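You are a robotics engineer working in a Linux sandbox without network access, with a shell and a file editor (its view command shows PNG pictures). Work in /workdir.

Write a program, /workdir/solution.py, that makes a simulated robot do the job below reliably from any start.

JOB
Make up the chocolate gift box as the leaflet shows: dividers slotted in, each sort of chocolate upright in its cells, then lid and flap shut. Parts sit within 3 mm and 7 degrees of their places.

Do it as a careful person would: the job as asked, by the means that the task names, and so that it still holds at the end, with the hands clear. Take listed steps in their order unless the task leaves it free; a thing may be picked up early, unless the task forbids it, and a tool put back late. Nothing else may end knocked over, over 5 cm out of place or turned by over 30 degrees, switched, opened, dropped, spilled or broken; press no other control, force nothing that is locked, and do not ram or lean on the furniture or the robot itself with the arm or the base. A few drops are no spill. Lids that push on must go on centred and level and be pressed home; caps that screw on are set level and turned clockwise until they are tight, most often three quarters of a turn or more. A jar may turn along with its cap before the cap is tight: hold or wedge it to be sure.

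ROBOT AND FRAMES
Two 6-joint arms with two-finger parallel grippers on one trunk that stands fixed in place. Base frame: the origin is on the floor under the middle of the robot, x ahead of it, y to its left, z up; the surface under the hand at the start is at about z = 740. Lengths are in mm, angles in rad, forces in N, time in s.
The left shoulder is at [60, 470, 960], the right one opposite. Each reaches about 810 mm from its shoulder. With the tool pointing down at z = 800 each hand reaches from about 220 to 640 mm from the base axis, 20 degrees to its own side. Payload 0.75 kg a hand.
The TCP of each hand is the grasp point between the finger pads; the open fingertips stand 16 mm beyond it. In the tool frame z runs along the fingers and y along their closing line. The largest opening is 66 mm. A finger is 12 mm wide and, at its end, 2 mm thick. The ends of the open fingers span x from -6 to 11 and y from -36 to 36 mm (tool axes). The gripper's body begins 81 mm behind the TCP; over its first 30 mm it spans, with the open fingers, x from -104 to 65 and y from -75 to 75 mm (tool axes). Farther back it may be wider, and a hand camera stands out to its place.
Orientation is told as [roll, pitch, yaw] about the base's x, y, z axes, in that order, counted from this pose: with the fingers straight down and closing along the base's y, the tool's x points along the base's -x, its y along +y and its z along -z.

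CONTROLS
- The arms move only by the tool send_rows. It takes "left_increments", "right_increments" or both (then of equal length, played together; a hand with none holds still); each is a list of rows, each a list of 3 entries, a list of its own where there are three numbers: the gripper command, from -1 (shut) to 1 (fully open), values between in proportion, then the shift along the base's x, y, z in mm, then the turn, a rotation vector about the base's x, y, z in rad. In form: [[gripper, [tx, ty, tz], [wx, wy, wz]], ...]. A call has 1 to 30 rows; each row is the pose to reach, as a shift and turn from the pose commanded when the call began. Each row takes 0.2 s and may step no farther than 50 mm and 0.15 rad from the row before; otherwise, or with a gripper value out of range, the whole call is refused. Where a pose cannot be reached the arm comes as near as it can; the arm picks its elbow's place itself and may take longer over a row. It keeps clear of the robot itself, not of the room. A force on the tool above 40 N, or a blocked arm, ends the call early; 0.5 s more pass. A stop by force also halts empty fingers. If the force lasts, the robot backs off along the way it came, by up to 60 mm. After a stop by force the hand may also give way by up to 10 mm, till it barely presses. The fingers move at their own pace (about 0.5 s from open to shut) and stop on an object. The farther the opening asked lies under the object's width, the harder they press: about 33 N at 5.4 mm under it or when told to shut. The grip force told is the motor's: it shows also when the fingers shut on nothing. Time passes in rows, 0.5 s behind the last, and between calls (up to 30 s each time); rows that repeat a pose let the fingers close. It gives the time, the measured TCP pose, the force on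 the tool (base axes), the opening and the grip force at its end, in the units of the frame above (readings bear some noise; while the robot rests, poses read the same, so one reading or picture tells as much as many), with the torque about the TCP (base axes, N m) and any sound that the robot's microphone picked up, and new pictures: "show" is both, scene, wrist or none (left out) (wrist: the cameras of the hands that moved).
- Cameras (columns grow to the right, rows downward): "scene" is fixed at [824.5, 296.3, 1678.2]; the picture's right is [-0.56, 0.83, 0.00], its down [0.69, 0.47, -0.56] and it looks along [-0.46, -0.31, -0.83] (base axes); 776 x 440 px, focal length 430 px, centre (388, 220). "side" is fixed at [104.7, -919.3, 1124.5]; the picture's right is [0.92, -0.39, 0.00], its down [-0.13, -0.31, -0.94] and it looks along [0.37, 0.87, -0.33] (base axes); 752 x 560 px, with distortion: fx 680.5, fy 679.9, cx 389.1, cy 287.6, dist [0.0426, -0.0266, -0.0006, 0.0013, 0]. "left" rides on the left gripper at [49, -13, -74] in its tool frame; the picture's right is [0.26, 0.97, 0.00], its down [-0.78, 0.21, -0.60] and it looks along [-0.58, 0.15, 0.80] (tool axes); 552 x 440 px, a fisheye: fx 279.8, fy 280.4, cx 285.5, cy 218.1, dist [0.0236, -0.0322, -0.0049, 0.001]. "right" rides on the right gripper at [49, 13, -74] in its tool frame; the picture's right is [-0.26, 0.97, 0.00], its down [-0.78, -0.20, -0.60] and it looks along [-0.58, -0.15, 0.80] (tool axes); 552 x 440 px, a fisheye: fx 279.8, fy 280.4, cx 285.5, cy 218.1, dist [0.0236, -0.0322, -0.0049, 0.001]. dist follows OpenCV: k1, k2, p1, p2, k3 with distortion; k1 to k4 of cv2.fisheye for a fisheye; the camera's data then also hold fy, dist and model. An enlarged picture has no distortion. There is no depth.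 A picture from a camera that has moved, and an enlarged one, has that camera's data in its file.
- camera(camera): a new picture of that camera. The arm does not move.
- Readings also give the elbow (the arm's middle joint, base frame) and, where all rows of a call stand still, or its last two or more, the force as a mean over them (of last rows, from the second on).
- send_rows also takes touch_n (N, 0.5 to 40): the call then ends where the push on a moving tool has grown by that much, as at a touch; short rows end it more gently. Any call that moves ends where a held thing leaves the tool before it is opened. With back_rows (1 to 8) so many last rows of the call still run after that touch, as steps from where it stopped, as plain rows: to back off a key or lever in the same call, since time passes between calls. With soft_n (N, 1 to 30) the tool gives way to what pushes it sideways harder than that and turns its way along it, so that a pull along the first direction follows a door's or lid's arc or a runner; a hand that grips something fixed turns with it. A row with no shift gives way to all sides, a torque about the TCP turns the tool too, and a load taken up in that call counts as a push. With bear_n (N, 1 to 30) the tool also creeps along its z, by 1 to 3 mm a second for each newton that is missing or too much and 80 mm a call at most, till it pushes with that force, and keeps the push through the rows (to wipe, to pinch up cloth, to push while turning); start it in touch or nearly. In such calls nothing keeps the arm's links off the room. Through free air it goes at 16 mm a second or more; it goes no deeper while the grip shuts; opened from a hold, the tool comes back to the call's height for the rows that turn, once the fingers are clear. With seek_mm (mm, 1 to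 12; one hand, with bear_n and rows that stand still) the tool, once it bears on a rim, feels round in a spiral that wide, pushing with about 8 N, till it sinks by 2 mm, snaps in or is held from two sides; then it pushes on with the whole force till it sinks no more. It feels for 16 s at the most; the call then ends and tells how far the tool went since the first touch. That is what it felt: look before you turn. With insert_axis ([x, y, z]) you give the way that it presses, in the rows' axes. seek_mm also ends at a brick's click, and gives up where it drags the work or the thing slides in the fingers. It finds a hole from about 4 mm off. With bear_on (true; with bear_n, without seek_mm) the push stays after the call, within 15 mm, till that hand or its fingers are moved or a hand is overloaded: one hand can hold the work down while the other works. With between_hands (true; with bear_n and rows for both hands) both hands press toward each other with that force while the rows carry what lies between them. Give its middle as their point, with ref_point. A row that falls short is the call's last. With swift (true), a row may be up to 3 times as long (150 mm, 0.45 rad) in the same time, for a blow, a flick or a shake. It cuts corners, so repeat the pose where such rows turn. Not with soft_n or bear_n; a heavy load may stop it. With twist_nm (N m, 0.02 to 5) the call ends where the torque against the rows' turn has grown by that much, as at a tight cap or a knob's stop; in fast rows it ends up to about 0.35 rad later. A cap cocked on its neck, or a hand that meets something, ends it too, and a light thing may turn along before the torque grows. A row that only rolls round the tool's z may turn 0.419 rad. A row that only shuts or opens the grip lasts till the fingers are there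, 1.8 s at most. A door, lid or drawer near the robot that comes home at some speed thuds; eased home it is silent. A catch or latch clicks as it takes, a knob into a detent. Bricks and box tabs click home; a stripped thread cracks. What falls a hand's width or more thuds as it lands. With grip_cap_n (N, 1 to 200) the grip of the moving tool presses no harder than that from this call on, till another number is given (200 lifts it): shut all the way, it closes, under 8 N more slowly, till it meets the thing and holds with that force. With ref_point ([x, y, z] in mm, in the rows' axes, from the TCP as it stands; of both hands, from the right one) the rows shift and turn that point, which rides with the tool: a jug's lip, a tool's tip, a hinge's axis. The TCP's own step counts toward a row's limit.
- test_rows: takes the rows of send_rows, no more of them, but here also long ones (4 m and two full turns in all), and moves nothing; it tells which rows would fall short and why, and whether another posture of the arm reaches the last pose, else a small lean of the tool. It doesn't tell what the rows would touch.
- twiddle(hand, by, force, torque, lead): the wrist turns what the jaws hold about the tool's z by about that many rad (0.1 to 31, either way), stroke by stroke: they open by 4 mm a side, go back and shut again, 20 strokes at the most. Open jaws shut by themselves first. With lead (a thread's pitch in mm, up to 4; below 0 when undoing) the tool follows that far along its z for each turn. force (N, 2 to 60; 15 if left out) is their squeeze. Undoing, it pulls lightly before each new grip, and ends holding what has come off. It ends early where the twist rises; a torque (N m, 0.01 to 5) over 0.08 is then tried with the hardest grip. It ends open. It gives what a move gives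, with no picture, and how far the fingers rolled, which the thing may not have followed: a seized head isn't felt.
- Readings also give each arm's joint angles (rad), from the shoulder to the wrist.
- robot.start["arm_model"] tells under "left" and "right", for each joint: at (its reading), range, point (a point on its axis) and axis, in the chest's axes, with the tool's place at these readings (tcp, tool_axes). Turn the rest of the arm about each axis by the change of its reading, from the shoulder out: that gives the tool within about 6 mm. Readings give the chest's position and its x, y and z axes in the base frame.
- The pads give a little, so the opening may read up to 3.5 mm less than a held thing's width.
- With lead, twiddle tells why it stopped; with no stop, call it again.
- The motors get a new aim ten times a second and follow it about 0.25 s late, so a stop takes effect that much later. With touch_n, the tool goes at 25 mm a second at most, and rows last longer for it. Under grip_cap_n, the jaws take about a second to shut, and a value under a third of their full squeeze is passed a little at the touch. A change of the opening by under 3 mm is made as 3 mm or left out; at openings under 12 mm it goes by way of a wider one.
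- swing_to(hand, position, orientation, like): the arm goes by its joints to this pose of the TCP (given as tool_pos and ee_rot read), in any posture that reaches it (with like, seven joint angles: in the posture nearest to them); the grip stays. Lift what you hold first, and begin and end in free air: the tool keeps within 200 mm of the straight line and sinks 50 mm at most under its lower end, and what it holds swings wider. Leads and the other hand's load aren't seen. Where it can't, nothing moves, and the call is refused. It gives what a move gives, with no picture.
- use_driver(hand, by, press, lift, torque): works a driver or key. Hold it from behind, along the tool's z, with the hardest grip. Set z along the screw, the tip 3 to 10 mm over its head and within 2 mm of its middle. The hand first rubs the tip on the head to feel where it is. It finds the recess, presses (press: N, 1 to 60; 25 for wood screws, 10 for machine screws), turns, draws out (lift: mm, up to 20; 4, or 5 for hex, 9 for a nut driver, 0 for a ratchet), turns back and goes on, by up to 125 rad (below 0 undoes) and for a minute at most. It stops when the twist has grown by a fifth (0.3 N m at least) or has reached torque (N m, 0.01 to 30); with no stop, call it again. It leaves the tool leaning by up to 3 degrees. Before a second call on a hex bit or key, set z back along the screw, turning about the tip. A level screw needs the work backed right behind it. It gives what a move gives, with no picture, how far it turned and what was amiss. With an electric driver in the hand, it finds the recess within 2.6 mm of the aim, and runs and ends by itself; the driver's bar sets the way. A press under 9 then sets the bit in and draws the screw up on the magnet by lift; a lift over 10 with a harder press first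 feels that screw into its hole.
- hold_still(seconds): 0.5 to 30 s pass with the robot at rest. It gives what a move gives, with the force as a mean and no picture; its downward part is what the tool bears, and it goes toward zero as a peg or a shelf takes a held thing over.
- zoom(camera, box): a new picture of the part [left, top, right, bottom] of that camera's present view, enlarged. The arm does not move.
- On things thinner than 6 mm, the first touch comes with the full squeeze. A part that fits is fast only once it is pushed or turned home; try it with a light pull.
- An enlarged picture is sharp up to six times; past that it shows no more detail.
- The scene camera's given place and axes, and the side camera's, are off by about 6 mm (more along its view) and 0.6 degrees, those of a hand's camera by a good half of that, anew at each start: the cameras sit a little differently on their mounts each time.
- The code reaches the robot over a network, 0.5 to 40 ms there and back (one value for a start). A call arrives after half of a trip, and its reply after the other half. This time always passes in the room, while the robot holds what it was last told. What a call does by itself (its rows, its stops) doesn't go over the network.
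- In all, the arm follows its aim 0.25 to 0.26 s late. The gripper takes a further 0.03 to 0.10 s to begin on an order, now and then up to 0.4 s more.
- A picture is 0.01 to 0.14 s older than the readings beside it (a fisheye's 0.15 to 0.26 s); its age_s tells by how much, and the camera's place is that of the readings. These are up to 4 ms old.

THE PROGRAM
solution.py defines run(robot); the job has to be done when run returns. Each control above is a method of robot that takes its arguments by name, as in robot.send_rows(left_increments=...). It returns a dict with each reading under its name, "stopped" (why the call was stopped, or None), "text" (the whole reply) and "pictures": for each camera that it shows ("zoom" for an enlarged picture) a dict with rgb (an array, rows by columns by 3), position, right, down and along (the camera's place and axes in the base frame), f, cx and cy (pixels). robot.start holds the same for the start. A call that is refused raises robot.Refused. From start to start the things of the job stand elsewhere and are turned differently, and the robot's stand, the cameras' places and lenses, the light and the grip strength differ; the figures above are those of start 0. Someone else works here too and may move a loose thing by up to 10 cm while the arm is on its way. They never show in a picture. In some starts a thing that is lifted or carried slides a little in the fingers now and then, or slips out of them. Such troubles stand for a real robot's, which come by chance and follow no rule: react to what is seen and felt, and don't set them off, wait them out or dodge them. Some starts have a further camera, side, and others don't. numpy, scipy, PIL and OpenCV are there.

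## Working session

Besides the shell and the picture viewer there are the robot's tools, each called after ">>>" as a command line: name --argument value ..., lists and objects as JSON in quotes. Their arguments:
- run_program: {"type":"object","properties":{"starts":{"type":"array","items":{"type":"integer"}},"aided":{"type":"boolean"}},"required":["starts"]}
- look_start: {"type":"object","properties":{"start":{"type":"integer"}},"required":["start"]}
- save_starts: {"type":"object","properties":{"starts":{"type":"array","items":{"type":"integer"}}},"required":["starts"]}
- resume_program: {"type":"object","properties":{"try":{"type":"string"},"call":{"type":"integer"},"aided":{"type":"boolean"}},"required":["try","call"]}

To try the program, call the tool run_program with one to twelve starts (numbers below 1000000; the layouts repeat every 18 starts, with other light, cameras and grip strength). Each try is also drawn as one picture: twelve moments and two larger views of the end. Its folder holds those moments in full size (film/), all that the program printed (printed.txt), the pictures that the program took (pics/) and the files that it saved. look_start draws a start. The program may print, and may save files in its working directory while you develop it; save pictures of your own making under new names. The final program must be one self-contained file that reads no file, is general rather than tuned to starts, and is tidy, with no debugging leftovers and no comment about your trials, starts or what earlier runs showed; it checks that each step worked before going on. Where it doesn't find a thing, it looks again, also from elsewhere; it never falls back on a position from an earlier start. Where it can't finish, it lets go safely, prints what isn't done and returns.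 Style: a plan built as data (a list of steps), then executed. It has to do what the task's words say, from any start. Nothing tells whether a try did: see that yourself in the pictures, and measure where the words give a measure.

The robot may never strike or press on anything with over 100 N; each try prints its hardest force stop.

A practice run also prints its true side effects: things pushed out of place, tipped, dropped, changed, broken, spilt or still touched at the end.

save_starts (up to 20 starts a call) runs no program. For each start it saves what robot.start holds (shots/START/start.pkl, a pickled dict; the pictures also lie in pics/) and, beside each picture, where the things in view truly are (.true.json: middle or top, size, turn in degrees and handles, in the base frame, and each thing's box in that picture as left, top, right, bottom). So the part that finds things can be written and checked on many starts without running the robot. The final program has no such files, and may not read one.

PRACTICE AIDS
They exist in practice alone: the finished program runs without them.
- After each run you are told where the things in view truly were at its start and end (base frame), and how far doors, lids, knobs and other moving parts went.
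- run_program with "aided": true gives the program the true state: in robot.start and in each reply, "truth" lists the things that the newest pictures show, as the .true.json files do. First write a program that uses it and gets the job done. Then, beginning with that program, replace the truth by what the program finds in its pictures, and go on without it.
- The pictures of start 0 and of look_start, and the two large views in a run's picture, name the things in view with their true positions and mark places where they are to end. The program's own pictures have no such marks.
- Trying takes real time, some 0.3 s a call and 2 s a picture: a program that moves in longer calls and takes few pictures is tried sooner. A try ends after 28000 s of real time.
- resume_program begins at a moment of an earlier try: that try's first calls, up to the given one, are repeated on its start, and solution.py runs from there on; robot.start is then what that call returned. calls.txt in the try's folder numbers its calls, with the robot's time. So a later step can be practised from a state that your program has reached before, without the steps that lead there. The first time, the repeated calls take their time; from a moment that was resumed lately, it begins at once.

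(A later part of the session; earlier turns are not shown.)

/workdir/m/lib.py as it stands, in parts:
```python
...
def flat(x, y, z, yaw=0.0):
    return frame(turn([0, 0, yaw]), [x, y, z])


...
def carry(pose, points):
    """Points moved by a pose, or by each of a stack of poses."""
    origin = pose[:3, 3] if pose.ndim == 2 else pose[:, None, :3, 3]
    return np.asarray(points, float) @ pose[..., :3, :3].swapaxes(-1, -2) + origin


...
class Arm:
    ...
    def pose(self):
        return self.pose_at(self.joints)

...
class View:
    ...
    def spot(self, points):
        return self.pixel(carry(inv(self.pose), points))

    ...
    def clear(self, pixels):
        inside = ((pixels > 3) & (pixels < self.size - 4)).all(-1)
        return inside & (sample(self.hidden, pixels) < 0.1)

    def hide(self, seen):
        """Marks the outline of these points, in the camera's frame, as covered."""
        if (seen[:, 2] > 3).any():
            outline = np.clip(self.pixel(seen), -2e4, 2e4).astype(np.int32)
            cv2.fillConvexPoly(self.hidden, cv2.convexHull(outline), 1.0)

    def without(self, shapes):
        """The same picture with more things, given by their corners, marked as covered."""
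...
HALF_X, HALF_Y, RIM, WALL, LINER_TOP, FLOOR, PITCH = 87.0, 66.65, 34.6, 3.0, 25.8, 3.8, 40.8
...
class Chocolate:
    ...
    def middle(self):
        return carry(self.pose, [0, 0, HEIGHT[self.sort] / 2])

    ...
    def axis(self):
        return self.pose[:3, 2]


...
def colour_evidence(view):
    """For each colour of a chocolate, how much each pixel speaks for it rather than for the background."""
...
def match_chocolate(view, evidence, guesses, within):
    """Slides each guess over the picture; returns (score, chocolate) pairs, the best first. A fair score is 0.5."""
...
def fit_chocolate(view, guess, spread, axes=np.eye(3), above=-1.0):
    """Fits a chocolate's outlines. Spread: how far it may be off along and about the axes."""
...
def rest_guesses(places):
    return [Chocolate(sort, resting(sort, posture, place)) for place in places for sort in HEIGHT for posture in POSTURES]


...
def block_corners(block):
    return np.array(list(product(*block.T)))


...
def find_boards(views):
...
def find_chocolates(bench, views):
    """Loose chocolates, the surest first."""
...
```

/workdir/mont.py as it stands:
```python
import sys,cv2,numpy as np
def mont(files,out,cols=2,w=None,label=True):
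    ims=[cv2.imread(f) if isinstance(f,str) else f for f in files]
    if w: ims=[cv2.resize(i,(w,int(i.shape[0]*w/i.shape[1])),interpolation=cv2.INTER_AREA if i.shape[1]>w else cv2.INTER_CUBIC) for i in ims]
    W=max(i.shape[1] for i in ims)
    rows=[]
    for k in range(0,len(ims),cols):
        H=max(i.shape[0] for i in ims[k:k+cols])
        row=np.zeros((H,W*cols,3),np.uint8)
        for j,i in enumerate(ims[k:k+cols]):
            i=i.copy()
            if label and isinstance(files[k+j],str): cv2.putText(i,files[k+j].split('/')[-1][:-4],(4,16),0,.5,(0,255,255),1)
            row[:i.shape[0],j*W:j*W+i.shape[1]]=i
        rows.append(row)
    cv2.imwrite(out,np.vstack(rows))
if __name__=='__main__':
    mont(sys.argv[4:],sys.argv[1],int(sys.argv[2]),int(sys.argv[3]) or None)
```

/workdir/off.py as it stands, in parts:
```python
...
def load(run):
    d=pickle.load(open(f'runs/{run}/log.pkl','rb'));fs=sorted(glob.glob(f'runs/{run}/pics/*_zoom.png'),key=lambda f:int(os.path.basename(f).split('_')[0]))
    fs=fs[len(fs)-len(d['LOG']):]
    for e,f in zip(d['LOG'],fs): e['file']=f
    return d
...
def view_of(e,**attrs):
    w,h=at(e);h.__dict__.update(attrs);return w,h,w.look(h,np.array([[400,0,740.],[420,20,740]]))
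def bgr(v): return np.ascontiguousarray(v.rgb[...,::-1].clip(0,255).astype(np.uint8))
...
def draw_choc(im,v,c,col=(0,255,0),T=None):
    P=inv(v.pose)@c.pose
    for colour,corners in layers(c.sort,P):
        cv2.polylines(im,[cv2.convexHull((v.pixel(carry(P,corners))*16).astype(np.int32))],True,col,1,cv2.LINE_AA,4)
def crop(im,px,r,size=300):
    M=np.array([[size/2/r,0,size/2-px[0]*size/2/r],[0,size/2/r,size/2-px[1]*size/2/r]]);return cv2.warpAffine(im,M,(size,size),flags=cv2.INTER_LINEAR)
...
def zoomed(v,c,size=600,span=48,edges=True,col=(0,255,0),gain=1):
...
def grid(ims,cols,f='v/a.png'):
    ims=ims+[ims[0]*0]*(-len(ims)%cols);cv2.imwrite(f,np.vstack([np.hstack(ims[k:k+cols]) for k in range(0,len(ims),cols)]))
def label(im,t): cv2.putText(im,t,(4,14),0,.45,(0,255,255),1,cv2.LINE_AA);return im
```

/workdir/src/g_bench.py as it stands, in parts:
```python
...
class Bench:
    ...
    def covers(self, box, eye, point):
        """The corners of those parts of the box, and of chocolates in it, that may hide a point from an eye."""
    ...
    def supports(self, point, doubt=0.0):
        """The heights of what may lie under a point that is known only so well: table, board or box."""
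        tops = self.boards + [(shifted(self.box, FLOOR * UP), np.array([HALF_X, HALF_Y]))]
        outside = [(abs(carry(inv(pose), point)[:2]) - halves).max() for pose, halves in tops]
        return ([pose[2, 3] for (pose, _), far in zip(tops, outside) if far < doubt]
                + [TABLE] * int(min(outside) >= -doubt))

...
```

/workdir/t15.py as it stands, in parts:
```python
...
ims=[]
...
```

```bash
cd /workdir && cat src/m_lid.py src/n_stock.py src/z_run.py dev.py e13.py res.py mk.sh
```

```text
# ------------------------------------------------------------------ lid and flap

STROKE_TURNS = np.array([tool_turn(yaw, lean) for yaw in np.radians(np.arange(0, 360, 15))
                         for lean in (-1.05, -0.9, -0.7, -0.5, -0.25, 0, 0.25, 0.5, 0.7, 0.9, 1.05)])
LID_BAND = solid([], [], [loop(HALF_X - 6.5, HALF_Y - 6.5, 2)[:4]], 12).points
FLAP_BAND = np.array([[x, -25, 1] for x in range(-70, 71, 10)])


def blue_share(view, pose, points):
    pixels = view.spot(carry(pose, points))
    return np.mean(np.where(view.clear(pixels), sample(view.tone, pixels) > 0.2, 0.5))


def see_lid(work, hand):
    """Looks down on the box, and notes how far lid and flap stand open."""
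    bench = work.bench
    work.park(work.other(hand))
    hand.opening = OPEN
    view = work.look_down(hand, bench.box[:3, 3] + 30 * UP, 150, 290, slant=0.15)
    fits = []
    for bench.lid, bench.flap in ((0, 0), (0, FLAP_SHUT), (LID_OPEN, 0)):
        fits.append(work.fit_box(view, bench.box, 20))
    box, share = max(fits, key=lambda each: each[1])
    if share < 0.5:
        raise Trouble("the box isn't where it was")
    angles = np.r_[0, np.linspace(0.2, LID_OPEN, 25)]
    shares = [blue_share(view, box @ lid_pose(angle), LID_BAND) for angle in angles]
    bench.box, bench.lid = levelled(box), angles[np.argmax(shares) * (shares[0] < 0.9)]
    sticks_out = max(blue_share(view, box @ flap_pose(0, angle), FLAP_BAND) for angle in (0, 0.4, 0.8))
    bench.flap = FLAP_SHUT if bench.lid == 0 and sticks_out < 0.4 else 0.0
    dbg("   lid", [round(s, 2) for _, s in fits], np.round(shares, 2)[::3] * 100, round(sticks_out, 2), bench.lid, bench.flap, bench.box[:2, 3])


def stroke_poses(turns, tips):
    """Tool poses for each of the turns (first axis) with the fingertips at each of the points."""
    return frame(np.repeat(turns[:, None], len(tips), 1), tips - TIP * turns[:, None, :, 2])


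def best_stroke(work, strokes, costs, lid_angles):
    """Of strokes in the box's frame, the one where only the fingertips come near: (hand, stroke)."""
    bench, options = work.bench, []
    balls = gripper_balls(0)
    behind_tips = balls[balls[:, 2] < -10]
    for hand in work.hands:
        cost = costs + work.rate(hand, bench.box @ strokes[:, 0], balls, ["hand"], least=4, ample=10)
        for k in np.linspace(1, strokes.shape[1] - 1, 5).astype(int):
            able = np.isfinite(cost)
            if able.any():
                poses = bench.box @ strokes[able, k]
                gap = clearance(bench.lid_blocks(lid_angles[k]), poses, behind_tips)
                cost[able] += (work.rate(hand, poses, behind_tips, ["lid", "hand"], least=3) / 2
                               + np.where(gap > 0, np.maximum(8 - gap, 0) / 4, np.inf))
        options.append((cost.min(), hand, strokes[cost.argmin()]))
    cost, hand, stroke = min(options, key=lambda option: option[0])
    if not np.isfinite(cost):
        raise Trouble("no hand can get at the lid")
    dbg("   stroke", hand.name, round(cost, 1), stroke[0, :3, 2], stroke[0, :3, 0], stroke[0, :3, 3])
    return hand, stroke


def begin_stroke(work, hand, stroke):
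    """Brings the shut fingertips to the stroke's start; returns the stroke as this arm has to aim for it."""
    work.park(work.other(hand))
    hand.opening = OPEN
    box = work.see_box(work.look_down(hand, work.bench.box[:3, 3] + 30 * UP, 120, 230, slant=0.3))
    hand.grip(0, cap=14)
    work.travel(hand, box @ stroke[0])
    hand.settle(box @ stroke[0], across=2, along=2)
    return box @ stroke


def shut_lid(work):
    """Pushes the lid over from behind; past the upright it sinks by its own weight."""
    bench = work.bench
    for _ in range(3):
        if bench.lid == 0:
            return
        angles = np.linspace(bench.lid + 0.22, max(bench.lid - 1.4, 0.03), 16)
        strokes = np.vstack([stroke_poses(STROKE_TURNS, np.array([carry(lid_pose(angle), [x, -45, 5]) for angle in angles]))
                             for x in (-68, -35, 0, 35, 68)])
        hand, stroke = best_stroke(work, strokes, 2 * (1 + strokes[:, 0, 2, 2]), np.minimum(angles - 0.04, bench.lid))
        stroke = begin_stroke(work, hand, stroke)
        hand.move(*stroke, step=7, learn=False)
        bench.lid = angles[-1]
        hand.move(work.backed_off(hand, shifted(hand.pose, 30 * UP), 20))
        see_lid(work, hand)
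    if bench.lid > 0:
        raise Trouble("the lid doesn't stay down")


def shut_flap(work):
    """Folds the flap down the front wall and presses it until its catch takes."""
    bench = work.bench
    for press in (2, 5, 9):
        if bench.flap > 0:
            return
        tips = [carry(flap_pose(0, angle), [0, -23, 2.5 + 4.5 * max(np.sin(angle), 0)])
                for angle in np.linspace(-0.7, FLAP_SHUT, 12)]
        turns = np.array([about(2, aside) @ about(0, lean) @ tool_turn(yaw) for aside in (0, -0.3, 0.3)
                          for lean in (0.45, 0.6, 0.75) for yaw in (-np.pi / 2, np.pi / 2)])
        strokes = np.vstack([stroke_poses(turns, np.add(tips, [x, 0, 0])) for x in (0, -25, 25)])
        costs = abs(strokes[:, 0, 0, 3]) / 20 + 3 * abs(strokes[:, 0, 1, 1])
        hand, stroke = best_stroke(work, strokes, costs, np.full(len(tips), np.pi / 2))
        stroke = begin_stroke(work, hand, stroke)
        inward, hand.clicked = bench.box[:3, 1], False
        hand.move(*stroke, step=6, learn=False)
        if not hand.clicked:
            hand.move(shifted(stroke[-1], press * inward), step=2, learn=False)
        dbg("   flap", press, hand.clicked)
        hand.move(shifted(stroke[-1], -14 * inward + 5 * UP), shifted(stroke[-1], -30 * inward + 55 * UP))
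        see_lid(work, hand)
        if bench.lid > 0:
            raise Trouble("the lid has come open")
    if bench.flap == 0:
        raise Trouble("the flap doesn't stay shut")


# ------------------------------------------------------------------ taking stock

def look_into_box(work, hand):
    """A view from straight above the open box, and the box's pose in it."""
    bench = work.bench
    work.park(work.other(hand))
    hand.opening = OPEN
    work.travel(hand, work.viewpoint(hand, bench.box[:3, 3] + 20 * UP, 215, slant=0.12, azimuth=yaw_of(bench.box) + np.pi / 2))
    view = work.look_at_box(hand)
    return view, work.see_box(view, 10)


def note_strays(work, view, box):
    """Notes chocolates that have got into free cells."""
    bench = work.bench
    for cell, (sort, place) in enumerate(CELLS):
        if cell not in bench.packed:
            floor = carry(box, place)
            found = identify(view.without(bench.covers(box, view.pose[:3, 3], floor + 12 * UP)), [floor], 8)
            if found is not None:
                pose = inv(box) @ found.pose
                dbg("   stray", cell, found.sort, found.axis, pose[:3, 3] - place)
                if found.sort == sort and found.axis[2] > 0.95:
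                    bench.packed[cell] = Chocolate(sort, levelled(pose, FLOOR))
                else:
                    bench.chocolates.append(Chocolate(found.sort, bench.box @ pose))


def inspect_box(work):
    """Checks every divider and chocolate once more, and sets right what is amiss."""
    bench, hand = work.bench, work.right
    pack_chocolate(work, len(CELLS))
    view, box = look_into_box(work, hand)
    offsets = {cell: see_in_cell(work, view, box, sort, cell) for cell, (sort, _) in enumerate(CELLS)}
    for cell, offset in offsets.items():
        if offset is None or norm(offset) > 2.1:
            sort, place = CELLS[cell]
            work.travel(hand, work.viewpoint(hand, carry(bench.box, place), 150, azimuth=yaw_of(bench.box) + np.pi / 2))
            settle_cell(work, hand, sort, cell, check_cell(work, hand, sort, cell))


def put_down(work, hand):
    """Lowers what the hand holds on to the table, as it hangs, and lets go."""
    if hand.held != "box":
        lowest = (carry(hand.pose, hand.balls()[:, :3])[:, 2] - hand.balls()[:, 3]).min()
        load = carry(hand.pose @ hand.hold, hand.held_balls[:, :3].mean(0))
        goal = shifted(hand.pose, free_spots(work, hand)[0] - [*load[:2], lowest])
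        work.travel(hand, shifted(goal, 25 * UP))
    else:
        work.bench.box = levelled(hand.pose @ hand.hold)
        goal = work.bench.box @ inv(hand.hold)
    hand.settle(goal, across=4, along=2, angle=0.06, tries=2)
    work.let_go(hand, hand.width + 14, 42)


def free_hands(work, keep_divider):
    """Gets both hands clear of the things; a divider may stay in the hand, as it can't stand on its own."""
    for hand in work.hands:
        if hand.held is not None and hand.width < (18 if isinstance(hand.held, Chocolate) else 0.6):
            hand.take(None)
        if hand.held == "box":
            put_down(work, hand)
        if clearance(work.bench.obstacles(), hand.pose[None], hand.balls())[0] < 10:
            hand.move(hand.pose_at(work.raised(hand, hand.pose, hand.pose[2, 3] + 36)), step=8, learn=False)
    for hand in work.hands:
        if hand.held is not None and not (keep_divider and isinstance(hand.held, Divider)):
            put_down(work, hand)
        work.park(hand)


def take_stock(work, attempt):
    """After trouble, finds out anew where everything is."""
    bench = work.bench
    free_hands(work, keep_divider=True)
    if not bench.boards:
        return
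    if len(bench.packed) == len(CELLS) and bench.lid < LID_OPEN:
        return see_lid(work, work.right)
    try:
        view, box = look_into_box(work, work.right)
    except Trouble:
        work.find_box()
        view, box = look_into_box(work, work.right)
    if work.left.held is None:
        survey(work, offset=35 * about(2, 2.4 * attempt)[:2, 0])
        if len(bench.seated) == len(SLOTS):
            note_strays(work, view, box)


# ------------------------------------------------------------------ the plan

@dataclass
class Step:
    """An action checks its own result, and raises Trouble where it is amiss."""
    name: str
    action: object
    arguments: tuple = ()
    attempts: int = 5


PLAN = [Step("measure the fingers", Worker.measure_fingers, attempts=2),
        Step("find the box", Worker.find_box, attempts=2),
        Step("calibrate the arms", Worker.calibrate, attempts=3),
        Step("survey the table", survey),
        Step("draw the box near", draw_box_near),
        *[Step(f"slot in divider {slot + 1} ({kind})", seat_divider, (slot,)) for slot, (kind, _) in enumerate(SLOTS)],
        *[Step(f"pack chocolate {count}", pack_chocolate, (count,)) for count in range(1, len(CELLS) + 1)],
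        Step("inspect the box", inspect_box),
        Step("shut the lid", shut_lid, attempts=3),
        Step("shut the flap", shut_flap, attempts=3)]


def perform(work, step, failures):
    """Tries a step, taking stock after each failure; tells whether it was done."""
    for attempt in range(step.attempts):
        try:
            if attempt:
                take_stock(work, attempt)
            step.action(work, *step.arguments)
            return True
        except failures as trouble:
            print(f"{step.name}: {trouble}")
    return False


def run(robot):
    work, failures = Worker(robot), (Trouble, robot.Refused, ValueError, cv2.error)
    undone = list(PLAN)
    while undone and perform(work, undone[0], failures):
        undone.pop(0)
    try:
        free_hands(work, keep_divider=False)
    except failures as trouble:
        print(f"the hands could not be cleared: {trouble}")
    print("Not done: " + ", ".join(step.name for step in undone) if undone else "The box is made up and shut.")


# ---- development only
import pickle, time, io, base64, zlib, traceback
np.set_printoptions(precision=1,suppress=True,linewidth=170)
LOG=[];SEEN={};CK={};TXT=[];NC=[0,0]
def dbg(*a): TXT.append(' '.join(str(x) for x in a))
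def plain(w):
    st=dict(bench={k:v for k,v in w.bench.__dict__.items()},hands=[{k:v for k,v in h.__dict__.items() if k not in('robot','reply')} for h in w.hands],rest={k:v for k,v in w.__dict__.items() if k not in('bench','hands','left','right')})
    b=io.BytesIO()
    class P(pickle.Pickler):
        def persistent_id(s,o): return o.__name__ if o in (Chocolate,Divider) else None if isinstance(o,type) else None
    class P(pickle.Pickler):
        def persistent_id(s,o): return o.__name__ if isinstance(o,type) and o.__name__ in('Chocolate','Divider') else None
        def reducer_override(s,o):
            if type(o).__name__ in('Chocolate','Divider'): return type(o),tuple(o.__dict__.values())
            return NotImplemented
    P(b).dump(st);return b.getvalue()
def restore(data,robot=None):
    class U(pickle.Unpickler):
        def persistent_load(s,n): return globals()[n]
    st=U(io.BytesIO(data)).load();w=Job.__new__(Job);w.bench=Bench(**st['bench']);w.__dict__.update(st['rest']);hs=[]
    for d in st['hands']:
        h=Hand.__new__(Hand);h.__dict__.update(d);h.robot=robot;hs.append(h)
        if robot: h.reply=robot.start
    w.left,w.right=w.hands=tuple(hs);return w
class Spy:
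    def __init__(s,robot): s.r=robot;s.start=robot.start;s.Refused=robot.Refused;s.truth(robot.start)
    def truth(s,r):
        for t in r.get('truth',[]): SEEN[(t['name'],tuple(t['centre']))]=t
    def __getattr__(s,n):
        def call(**k):
            r=getattr(s.r,n)(**k);NC[0]+=1;NC[1]+=n=='zoom';s.truth(r);s.last=r
            for l in r['text'].split('\n'):
                if l.startswith('heard'): dbg('   ',r['time'],l)
            return r
        return call
_look=Hand.look
def look(self,points):
    v=_look(self,points);r=self.robot.last;c=r['pictures']['zoom']
    import sys
    f=sys._getframe(1);names=[]
    while f and len(names)<5: names.append(f.f_code.co_name);f=f.f_back
    LOG.append(dict(n=len(LOG),call=NC[0],time=self.reply['time'],hand=self.name,stack=names,state=plain(W[0]),pic={k:x for k,x in c.items() if k!='rgb'},truth=r.get('truth')))
    return v
Hand.look=look
W=[None]
def checkpoint(tag): CK[tag]=(NC[0],plain(W[0]));dbg('==',tag,'call',NC[0],'pic',len(LOG),'t',max(h.reply.get('time',0) for h in W[0].hands),'real',round(time.time()-T0),'cpu',round(time.process_time()))
def finish():
    pickle.dump(dict(LOG=LOG,CK=CK,SEEN=SEEN),open('log.pkl','wb'));open('dbg.txt','w').write('\n'.join(TXT)+'\n')
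T0=time.time()
def begin(robot):
    spy=Spy(robot)
    if 'RESUME' in globals():
        W[0]=restore(zlib.decompress(base64.b64decode(RESUME[1])),spy);NC[0]=RESUME[0]
    else: W[0]=Job(spy)
    return W[0]
def truth_chocs(w):
    for t in SEEN.values():
        if t['name'].endswith('chocolate'):
            s={'foi':'foil','sta':'star','nut':'nut'}[t['name'][:3]];w.bench.chocolates.append(Chocolate(s,flat(t['centre'][0],t['centre'][1],t['centre'][2]-HEIGHT[s]/2)))

def _wrap(cls,name,after):
    o=getattr(cls,name)
    def f(self,*a,**k):
        n=NC[0];r=o(self,*a,**k);after(self,NC[0]-n,r,*a,**k);return r
    setattr(cls,name,f)
_wrap(Arm,'settle',lambda h,n,r,goal,**k: dbg('      settle',h.name,n,h.error(goal)*[1,1,1e3],'call',NC[0]))
_wrap(Arm,'grip',lambda h,n,r,*a,**k: dbg('      grip',h.name,round(float(a[0]),1),h.width,h.reply.get(h.name+'_gripper_force'),h.pose[:3,3],'call',NC[0]))
_follow=Arm.follow
def follow(h,path,*a,**k):
    q=h.joints;_follow(h,path,*a,**k)
    if globals().get('JLOG') and abs(path[-1]-q).max()<.15: dbg('         want',(path[-1]-q)*1e3,'miss',(h.joints-path[-1])*1e3,'sag',h.sag*1e3,'band',h.band*1e3)
Arm.follow=follow
BOXLOG=0
def truth_near(h,p,R=None):
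    T=h.robot.last.get('truth') or [];T=[t for t in T if t['name'].endswith('chocolate') and norm(np.array(t['centre'])-p)<30]
    return [(t['name'][:4],t['centre'],t['tilt']) for t in T]
_travel=Worker.travel
def travel(w,hand,goal,*a,**k):
    try: return _travel(w,hand,goal,*a,**k)
    except Trouble:
        CK['noway']=(NC[0],plain(w),hand.name,goal);raise
Worker.travel=travel
Job=Worker
def run(robot):
    w=begin(robot);failures=(Trouble,robot.Refused,ValueError,cv2.error)
    names=['fing','find','cal','survey','near']+[f'div{k}' for k in range(5)]+[f'choc{k}' for k in range(1,13)]+['insp','lid','flap']
    def wrapped(f):
        def g(*a,**k):
            try: return f(*a,**k)
            except failures as t:
                dbg('!!',repr(t),[f'{x.name}' for x in traceback.extract_tb(t.__traceback__)][1:],'call',NC[0],'pic',len(LOG));CK[f'fail{len(CK)}']=(NC[0],plain(w));raise
        return g
    globals()['take_stock']=wrapped(take_stock)
    try:
        for n,step in list(zip(names,PLAN))[names.index(RESUME[2])+1 if 'RESUME' in globals() else 0:]:
            step.action=wrapped(step.action)
            if not perform(w,step,failures): print('GAVE UP',n);break
            checkpoint(n)
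            if n=='survey' or n=='near': b=w.bench;dbg(len(b.boards),[d.kind[0] for d in b.dividers],len(b.chocolates),b.box[:2,3],round(np.degrees(yaw_of(b.box))))
            if n==globals().get('STOP'): return
        free_hands(w,False)
    finally: finish()
# python3 res.py RUN TAG [STOP] -> r.py with RESUME
import sys,pickle,zlib,base64
d=pickle.load(open(f'runs/{sys.argv[1]}/log.pkl','rb'));n,st=d['CK'][sys.argv[2]]
open('r.py','w').write(f"RESUME=({n},{base64.b64encode(zlib.compress(st))!r},{sys.argv[2]!r})\n"+(f"STOP={sys.argv[3]!r}\n" if len(sys.argv)>3 else ''));print('resume call',n)
#!/bin/bash
cd /workdir; cat src/[a-z]_*.py "$@" > /workdir/solution.py
```

```bash
cd /workdir && cat sh.py off.py | head -120; grep -v "settle\|grip \|shares\|miss" runs/031_start3/dbg.txt | sed -n 18,50p | cut -c1-190
```

```text
# python3 sh.py RUN cols width n... : montage of logged pictures (n may be a:b)
import sys
exec(open('off.py').read())
d=load(sys.argv[1]);L=d['LOG'];ns=[]
for a in sys.argv[4:]:
    ns+=list(range(len(L)))[slice(*[int(x) if x else None for x in a.split(':')])] if ':' in a else [int(a)]
for n in ns: print(n,L[n]['hand'],L[n]['call'],L[n]['stack'][1:4])
os.system(f"python3 mont.py v/a.png {sys.argv[2]} {sys.argv[3]} "+' '.join(L[n]['file'] for n in ns))
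# offline helpers: load library + logs
import glob,pickle,os,sys
os.system('cat src/[a-y]_*.py dev.py > m/lib.py')
exec(compile(open('m/lib.py').read(),'m/lib.py','exec'),globals())
if 'Job' not in globals(): Job=Worker
from mont import mont
def load(run):
    d=pickle.load(open(f'runs/{run}/log.pkl','rb'));fs=sorted(glob.glob(f'runs/{run}/pics/*_zoom.png'),key=lambda f:int(os.path.basename(f).split('_')[0]))
    fs=fs[len(fs)-len(d['LOG']):]
    for e,f in zip(d['LOG'],fs): e['file']=f
    return d
class FakeRobot:
    def __init__(s,e): s.e=e;s.start={}
    def zoom(s,**k): return dict(pictures=dict(zoom=dict(s.e['pic'],rgb=cv2.imread(s.e['file'])[...,::-1])))
def at(e):
    w=restore(e['state'],FakeRobot(e));h=getattr(w,e['hand']);return w,h
Hand.look=_look
def view_of(e,**attrs):
    w,h=at(e);h.__dict__.update(attrs);return w,h,w.look(h,np.array([[400,0,740.],[420,20,740]]))
def bgr(v): return np.ascontiguousarray(v.rgb[...,::-1].clip(0,255).astype(np.uint8))
def dots(im,px,col,r=1):
    for p in px: cv2.circle(im,tuple(int(x) for x in np.clip(p*8,-1e5,1e5)),int(r*8),col,-1,cv2.LINE_AA,3)
def tints(d):
    out={}
    for e in d['LOG']:
        if 'calibrate' in e['stack'] and e['hand'] not in out:
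            w,h,v=view_of(e,tint=np.zeros(2));h.find_tint(v);out[e['hand']]=h.tint
    return out
def draw_choc(im,v,c,col=(0,255,0),T=None):
    P=inv(v.pose)@c.pose
    for colour,corners in layers(c.sort,P):
        cv2.polylines(im,[cv2.convexHull((v.pixel(carry(P,corners))*16).astype(np.int32))],True,col,1,cv2.LINE_AA,4)
def crop(im,px,r,size=300):
    M=np.array([[size/2/r,0,size/2-px[0]*size/2/r],[0,size/2/r,size/2-px[1]*size/2/r]]);return cv2.warpAffine(im,M,(size,size),flags=cv2.INTER_LINEAR)
def draw_edges(im,found,poses):
    for e,p in zip(found,poses):
        if len(e.points)==0: continue
        m=abs(e.misses(p));dots(im,e.pixels[m<1.2],(0,255,0));dots(im,e.pixels[m>=1.2],(0,0,255))
def draw_solid(im,v,model,pose,col=(255,0,255)):
    P=carry(inv(v.pose)@pose,model.points);dots(im,v.pixel(P[P[:,2]>10]),col,.8)
def zoomed(v,c,size=600,span=48,edges=True,col=(0,255,0),gain=1):
    k=size/(span*v.focal/norm(c.middle-v.pose[:3,3]));m=v.spot(c.middle)
    im=crop((bgr(v)/255.)**(1/gain)*255,m,size/2/k,size).astype(np.uint8);P=inv(v.pose)@c.pose
    for colour,corners in layers(c.sort,P):
        cv2.polylines(im,[cv2.convexHull((((v.pixel(carry(P,corners))-m)*k+size/2)*16).astype(np.int32))],True,col,1,cv2.LINE_AA,4)
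    if edges:
        e=chocolate_edges(v,c.sort,P,4);ms=abs(e.misses(P))<1.2
        dots(im,(e.pixels[ms]-m)*k+size/2,(255,255,0),1.2);dots(im,(e.pixels[~ms]-m)*k+size/2,(255,0,255),1.2)
    return im
def grid(ims,cols,f='v/a.png'):
    ims=ims+[ims[0]*0]*(-len(ims)%cols);cv2.imwrite(f,np.vstack([np.hstack(ims[k:k+cols]) for k in range(0,len(ims),cols)]))
def label(im,t): cv2.putText(im,t,(4,14),0,.45,(0,255,255),1,cv2.LINE_AA);return im
   placed 5 foil [0.3 0.9] 0.93 1.19 [('foil', [326.0, 48.0, 757.0], 0)]
== choc3 call 342 pic 22 t 644.7 real 158 cpu 15
   see nut [ 443.2 -235.9  767.1] [-0. -0.  1.] 1.3244507554650227 3.2 ('right', np.float64(-22.0), 44)
   hold [-0.6  0.  -1. ] [-22.5 -21.9] 0.99 1
   hold [-0.1 -0.2  0.6] [-21.9 -22.1] 0.98 1
   cell [-0.3 -0.1  5.5  0.  -0.1  0.2] 26.1 yaw 45
   placed 2 nut [ 0.9 -0.9] 0.9 0.91 [('nut ', [380.0, 64.0, 756.0], 0)]
== choc4 call 366 pic 26 t 687.1 real 199 cpu 17
   see star [ 506.2 -268.7  767.5] [0. 0. 1.] 1.7921042418282696 3.0 ('right', np.float64(-22.0), 44)
   hold [-0.9 -0.1 -0.6] [-22.5 -22.6] 1.0 1
   hold [ 0.2 -0.2  0.1] [-22.6 -22.9] 0.94 1
   cell [-0.6  0.2  7.  -0.   0.4  0.1] 24.9 yaw 45
   placed 3 star [ 0.9 -0.9] 0.86 0.56 [('star', [416.0, 45.0, 756.0], 0)]
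== choc5 call 382 pic 30 t 718.7 real 228 cpu 19
!! Trouble("the star chocolate isn't where it was") ['pack_chocolate', 'pick_chocolate', 'see_chocolate'] call 386 pic 31
!! Trouble("the star chocolate isn't where it was") ['pack_chocolate', 'pick_chocolate', 'see_chocolate'] call 408 pic 41
   see foil [ 374.9 -310.7  753.7] [0. 0. 1.] 0.314524381513138 1.8 ('right', np.float64(-7.0), 44)
   hold [-0.5 -0.1 -0.3] [-7.5 -7.2] 1.0 1
   hold [ 0.2 -0.3  0.3] [-7.2 -7.7] 0.91 1
   cell [-0.   0.1  4.2  0.1  0.1 -0.3] 26.4 yaw 45
   placed 6 foil [ 0.7 -0.4] 0.98 1.12 [('foil', [361.0, 28.0, 757.0], 0)]
== choc6 call 446 pic 54 t 870.1 real 349 cpu 31
   see foil [ 565.9 -248.2  768.6] [0. 0. 1.] -0.16229222634706275 1.8 ('right', np.float64(0.0), 44)
   hold [-0.9 -0.1  0.3] [0.  0.1] 1.0 1
   hold [ 0.3  0.1 -0.3] [ 0.1 -0.1] 0.97 1
   cell [ 0.2 -0.4  5.2 -0.1 -0.2 -0.1] 26.1 yaw 135
   placed 11 foil [0.3 0.8] 0.98 1.13 [('foil', [378.0, -27.0, 757.0], 0)]
== choc7 call 465 pic 58 t 903.5 real 380 cpu 33
   see nut [ 482.9 -344.3  767.1] [-0. -0.  1.] 0.42551895177393817 2.1 ('right', np.float64(-7.0), 44)
   hold [-0.2 -0.1 -0.5] [-7.5 -7.6] 1.0 1
   hold [-0.2 -0.2  0.8] [-7.6 -7.5] 0.96 1
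   cell [ 0.4 -0.4  5.9  0.  -0.1  0. ] 26.4 yaw 135
   placed 4 nut [ 0.5 -0. ] 0.95 1.13 [('nut ', [289.0, 67.0, 756.0], 0)]
```

```bash
cd /workdir && python3 sh.py 031_start3 4 380 30 31 40 41 && ls v | tail -3; ls runs/031_start3 | head -20
```

```text
30 left 386 ['see_chocolate', 'pick_chocolate', 'pack_chocolate']
31 right 389 ['look_at_box', 'look_into_box', 'take_stock']
40 left 408 ['see_chocolate', 'pick_chocolate', 'pack_chocolate']
41 right 411 ['look_at_box', 'look_into_box', 'take_stock']
sc0.png
sc1.png
sc2.png
calls.txt
dbg.txt
film
film.png
log.pkl
pics
printed.txt
solution.py
```

View /workdir/v/a.png

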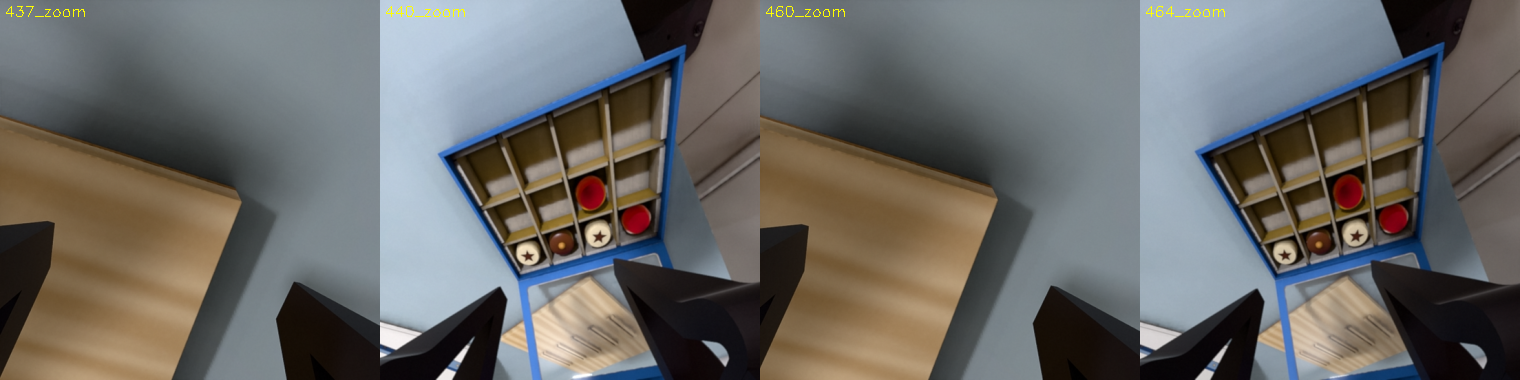

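```bash
cd /workdir && cat t15.py; cat > t28.py <<'EOF'
# python3 t28.py RUN first : survey sightings of 8 pictures from first on
import sys
exec(open('off.py').read())
d=load(sys.argv[1]);L=d['LOG']
for first in map(int,sys.argv[2:]):
    views=[];ims=[]
    for e in L[first:first+8]:
        w,h,v=view_of(e)
        v.hide(carry(inv(v.pose) @ w.bench.box, block_corners(np.array([[-93, -73, 0], [93, 73, RIM]]))));views.append(v)
    b=w.bench
    if not b.boards: b.boards=find_boards(views)
    found=find_chocolates(b,views)
    print(first,len(found),'wanted',12-len(b.packed))
    for k,v in enumerate(views):
        im=bgr(v);ev=colour_evidence(v)
        for n,c in enumerate(found):
            if v.clear(v.spot(c.middle)[None])[0] and carry(inv(v.pose),c.middle)[2]>50:
                draw_choc(im,v,c);s=match_chocolate(v,ev,[c],3)[0][0]
                cv2.putText(im,f'{n}:{s:.2f}',tuple((v.spot(c.middle)+[-20,-18]).astype(int)),0,.5,(0,255,255),1,cv2.LINE_AA)
        ims.append(cv2.resize(im,(440,440)))
    for n,c in enumerate(found): print(n,c.sort,c.middle,c.axis)
    grid(ims,4)
EOF
python3 t28.py 031_start3 2
```

```text
exec(open('off.py').read())
ims=[]
for run in sys.argv[1:]:
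    d=load(run);T=tints(d)
    tr=[t for t in d['SEEN'].values() if t['name'].endswith('chocolate')]
    es=[e for e in d['LOG'] if 'survey' in e['stack']][:7] or d['LOG'][11:19]
    vs=[view_of(e,tint=T[e['hand']]) for e in es];w=vs[0][0];views=[v for _,_,v in vs];bench=w.bench;t0=time.time()
    for v in views: v.hide(carry(inv(v.pose) @ bench.box, block_corners(np.array([[-93, -73, 0], [93, 73, RIM]]))))
    bench.boards=find_boards(views)
    for p,h in bench.boards: print(p[:2,3],np.degrees(yaw_of(p)).round(),h*2)
    for k,v in enumerate(views):
        for x in find_dividers(bench,v): print(' ',k,x.kind,x.pose[:3,3],np.degrees(yaw_of(x.pose)).round(),round(fit_divider(v,x,2)[1],2))
    cs=find_chocolates(bench,views);print(len(cs),time.time()-t0)
    for c in cs:
        t=min(tr,key=lambda t:norm(c.middle-t['centre'])) if tr else dict(name='?',tilt='',centre=[0,0,0]);print(f"{c.sort[0]}{c.axis[2]:.0f}/{t['name'][0]}{t['tilt']} {(c.middle-t['centre']).round().astype(int)}",end='; ')
    print()
    for k,v in enumerate(views[:4]):
        im=bgr(v)
        for p,h in bench.boards: cv2.polylines(im,[v.spot(carry(p,loop(*h,0))).astype(np.int32)],False,(255,0,255))
        for c in cs:
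            if carry(inv(v.pose),c.middle)[2]>50: draw_choc(im,v,c);cv2.putText(im,f'{c.sort[0]}{c.axis[2]:.0f}',tuple((v.spot(c.middle)+[12,0]).astype(int)),0,.55,(255,0,255),2)
        ims.append(im)
mont(ims,'v/a.png',4,400)
2 13 wanted 12
0 star [ 453.6 -157.4  767.5] [0. 0. 1.]
1 nut [ 486.4 -350.6  767. ] [0. 0. 1.]
2 nut [ 367.7 -410.7  752. ] [0. 0. 1.]
3 foil [ 425.9 -204.6  768.5] [0. 0. 1.]
4 star [417.2 385.  767.5] [0. 0. 1.]
5 nut [ 447.1 -241.1  767. ] [0. 0. 1.]
6 star [ 505.6 -270.6  767.5] [0. 0. 1.]
7 foil [ 519.1 -141.5  753.5] [0. 0. 1.]
8 foil [ 373.7 -313.8  753.5] [0. 0. 1.]
9 star [ 352.1 -194.9  753.5] [-1.  0.  0.]
10 foil [ 563.2 -252.5  768.5] [0. 0. 1.]
11 nut [ 624.4 -431.5  753.5] [-0. -1.  0.]
12 star [ 644.9 -241.8  753.5] [-1.  0.  0.]
```

View /workdir/v/a.png

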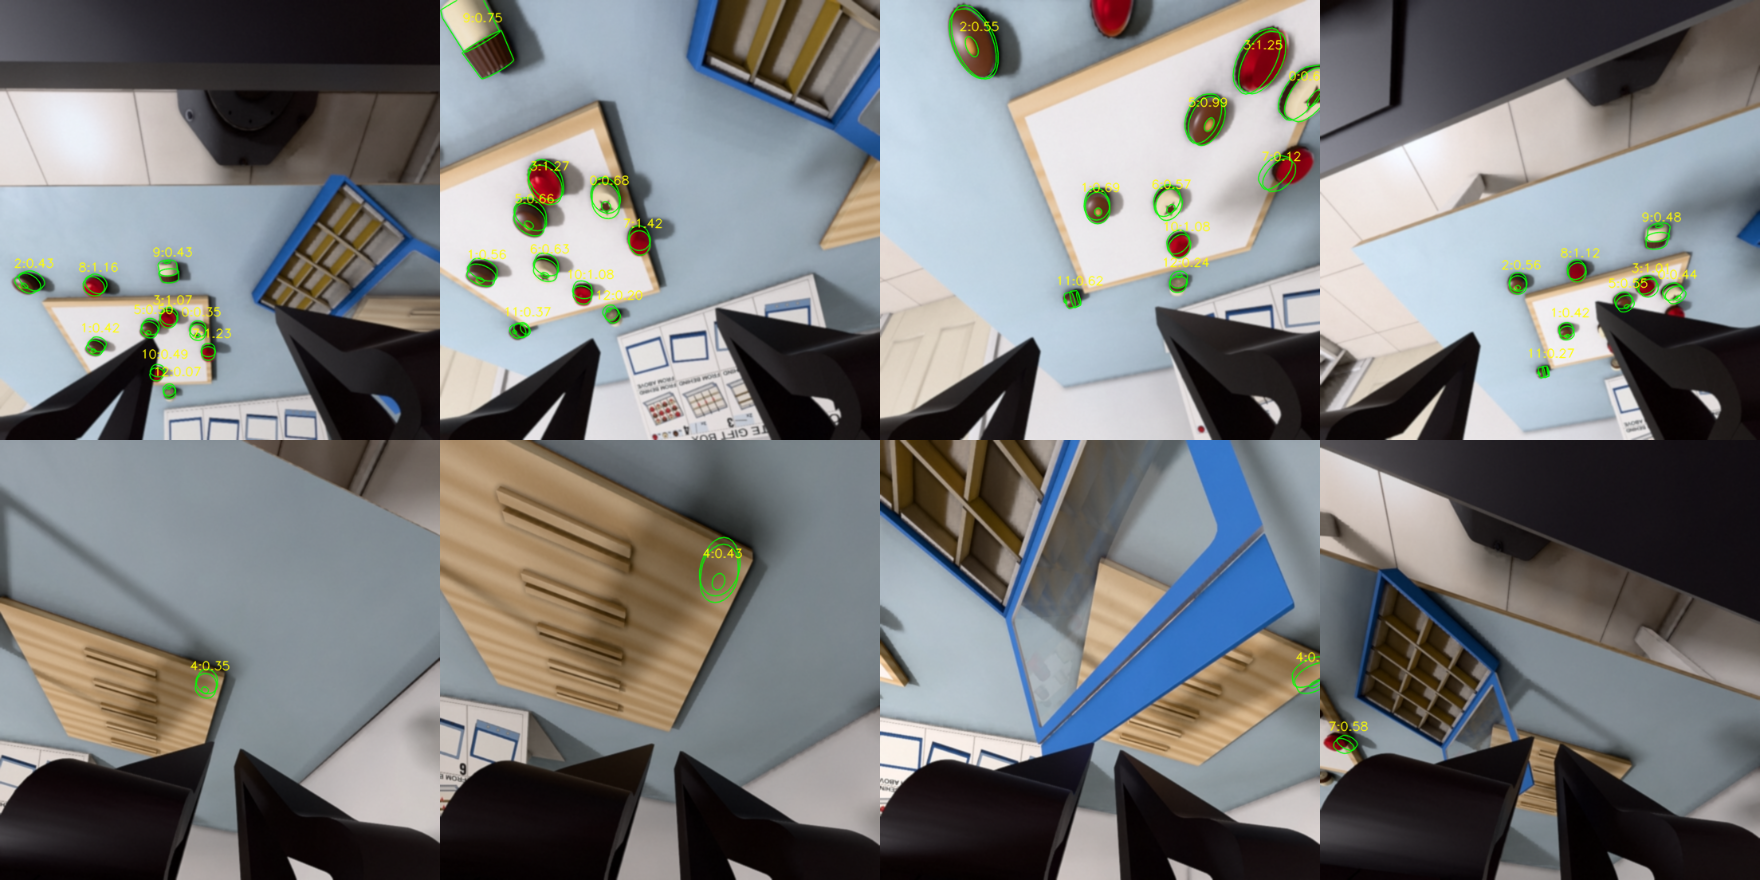

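```bash
cd /workdir && grep -v "settle\|grip \|shares\|miss" runs/031_start3/dbg.txt | sed -n 51,120p | cut -c1-170 | grep -v "hold\|cell\|placed"; cat > t29.py <<'EOF'
# python3 t29.py RUN n.. : identify with rivals
import sys
exec(open('off.py').read())
d=load(sys.argv[1]);L=d['LOG'];ims=[]
for n in map(int,sys.argv[2:]):
    w,h,v=view_of(L[n]);b=w.bench
    c=min(b.chocolates,key=lambda c:norm(c.middle-(h.pose@flat(0,0,55))[:3,3]))
    v=v.without(b.covers(b.box,v.pose[:3,3],c.middle))
    ev=colour_evidence(v);ms=match_chocolate(v,ev,rest_guesses([np.r_[c.middle[:2],t] for t in b.supports(c.middle,12)]),16)
    rivals=[]
    for score, each in ms:
        if score > max(0.15, ms[0][0] - 0.3) and len(rivals) < 5 and not any(each.sort == r.sort and each.axis @ r.axis > 0.6 for r in rivals): rivals.append(each)
    out=[]
    for each in rivals:
        each, share = fit_chocolate(v, each, [5, 5, 8, 0.06, 0.06, 0.3 if abs(each.axis[2]) < 0.7 else 0.01])
        s=match_chocolate(v, ev, [each], 1)[0][0];out.append((s+share,s,share,each))
    out.sort(key=lambda o:-o[0])
    print(n,[(round(float(o[1]),2),round(o[2],2),o[3].sort,o[3].axis) for o in out])
    ims+=[label(zoomed(v,out[0][3],400,edges=False,gain=1.5,col=(0,0,0))*0+crop((bgr(v)/255.)**(1/1.5)*255,v.spot(out[0][3].middle),24*v.focal/norm(out[0][3].middle-v.pose[:3,3]),400).astype(np.uint8),str(n))]+[label(zoomed(v,o[3],400,gain=1.5),f'{o[1]:.2f} {o[2]:.2f}') for o in (out+out)[:2]]
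grid(ims,6 if len(ims)>6 else 3)
EOF
python3 t29.py 031_start3 80 81 82 83
```

```text
== choc8 call 484 pic 62 t 939.3 real 415 cpu 35
   see nut [ 365.7 -406.1  752.1] [-0. -0.  1.] 0.10082692920389036 2.2 ('right', np.float64(-7.0), 44)
== choc9 call 505 pic 66 t 979.7 real 453 cpu 37
   see star [ 352.1 -193.4  754.7] [-1.  -0.  -0.1] 1.5141486701396616 9.9 ('right', np.float64(60.0), 44)
   see star [ 342.9 -184.6  752.7] [0. 0. 1.] 1.4040680038484652 1.9 ('right', np.float64(0.0), 44)
== choc10 call 538 pic 72 t 1046.5 real 513 cpu 41
   see star [ 658.2 -237.8  754.5] [ 1.   0.1 -0.1] 0.33203571630963324 15.2 ('right', np.float64(-120.0), 44)
   see star [ 444.4 -338.9  770. ] [ 0.5  0.9 -0.1] -2.035322991207181 9.9 ('right', np.float64(-60.0), 44)
   see star [ 440.6 -280.5  767.7] [0. 0. 1.] 0.39935016910669674 1.7 ('right', np.float64(0.0), 44)
== choc11 call 582 pic 80 t 1140.6 real 603 cpu 46
   see nut [ 624.7 -424.2  753.6] [ 0.3 -1.  -0. ] 1.3027765614539248 13.1 ('right', np.float64(60.0), 44)
   see nut [ 622.4 -422.5  753.5] [-0.3  1.  -0. ] 1.0228199241163338 10.9 ('right', np.float64(60.0), 44)
   see nut [ 624.1 -432.1  753.6] [ 0.3 -1.   0. ] 1.9782405224244712 13.3 ('right', np.float64(-60.0), 44)
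   see nut [ 624.8 -430.3  753.9] [ 0.3 -1.   0. ] -2.2409041353057546 12.4 ('right', np.float64(-60.0), 44)
   see nut [ 440.3 -280.4  767.2] [0. 0. 1.] 0.15481574017383082 1.7 ('right', np.float64(0.0), 44)
== choc12 call 628 pic 89 t 1232.8 real 687 cpu 53
== insp call 630 pic 90 t 1235.7 real 690 cpu 53
   stroke left 1.1 [-0.  -0.8 -0.6] [-0.  -0.6  0.8] [-68.  158.1 124.1]
    1270.3 heard: thud
   lid [0.85, 0.86, 0.45] [100.  76.  67.  27.  24.  24.   9.   8.  14.] 1.0 0.0 0.0 [345.   32.8]
== lid call 642 pic 92 t 1280.5 real 722 cpu 54
   stroke right 2.4 [-0.1  0.4 -0.9] [ 0.3 -0.9 -0.4] [  2.1 -89.3  67.6]
    1305.0 heard: click
   flap 2 True
   lid [0.81, 0.82, 0.54] [100.  36.  24.  15.   0.   5.   9.  12.  12.] 0.0 0.0 1.5707963267948966 [349.7  37.1]
== flap call 652 pic 94 t 1313.0 real 747 cpu 55
80 [(1.16, 1.0, 'nut', array([ 0.3, -1. , -0. ])), (1.15, 1.0, 'nut', array([-0.3,  1. ,  0. ])), (1.01, 0.73, 'nut', array([ 0.1,  0. , -1. ])), (0.97, 0.67, 'nut', array([0.9, 0.4, 0. ])), (0.81, 0.7, 'nut', array([-1. , -0.2, -0. ]))]
81 [(1.15, 1.0, 'nut', array([-0.3,  1. , -0. ])), (1.14, 1.0, 'nut', array([ 0.3, -1. , -0. ])), (0.92, 0.99, 'foil', array([-0.3,  0.9,  0.1])), (1.08, 0.81, 'nut', array([ 0.2,  0.1, -1. ])), (0.98, 0.78, 'nut', array([0.9, 0.5, 0.1]))]
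82 [(0.92, 0.99, 'nut', array([ 0.3, -1. ,  0. ])), (0.89, 0.83, 'nut', array([-0. , -0.1, -1. ])), (0.84, 0.73, 'nut', array([-0.9, -0.5,  0. ])), (0.72, 0.8, 'nut', array([-0. ,  0.1,  1. ])), (0.72, 0.53, 'nut', array([ 1. , -0.1, -0. ]))]
83 [(1.11, 1.0, 'nut', array([ 0.3, -1. ,  0. ])), (1.1, 0.89, 'nut', array([ 0.9,  0.4, -0.1])), (1.08, 0.88, 'nut', array([-0.3,  1. , -0. ])), (0.97, 0.83, 'nut', array([-0.9, -0.3,  0.1])), (1.07, 0.69, 'nut', array([ 0.,  0., -1.]))]
```

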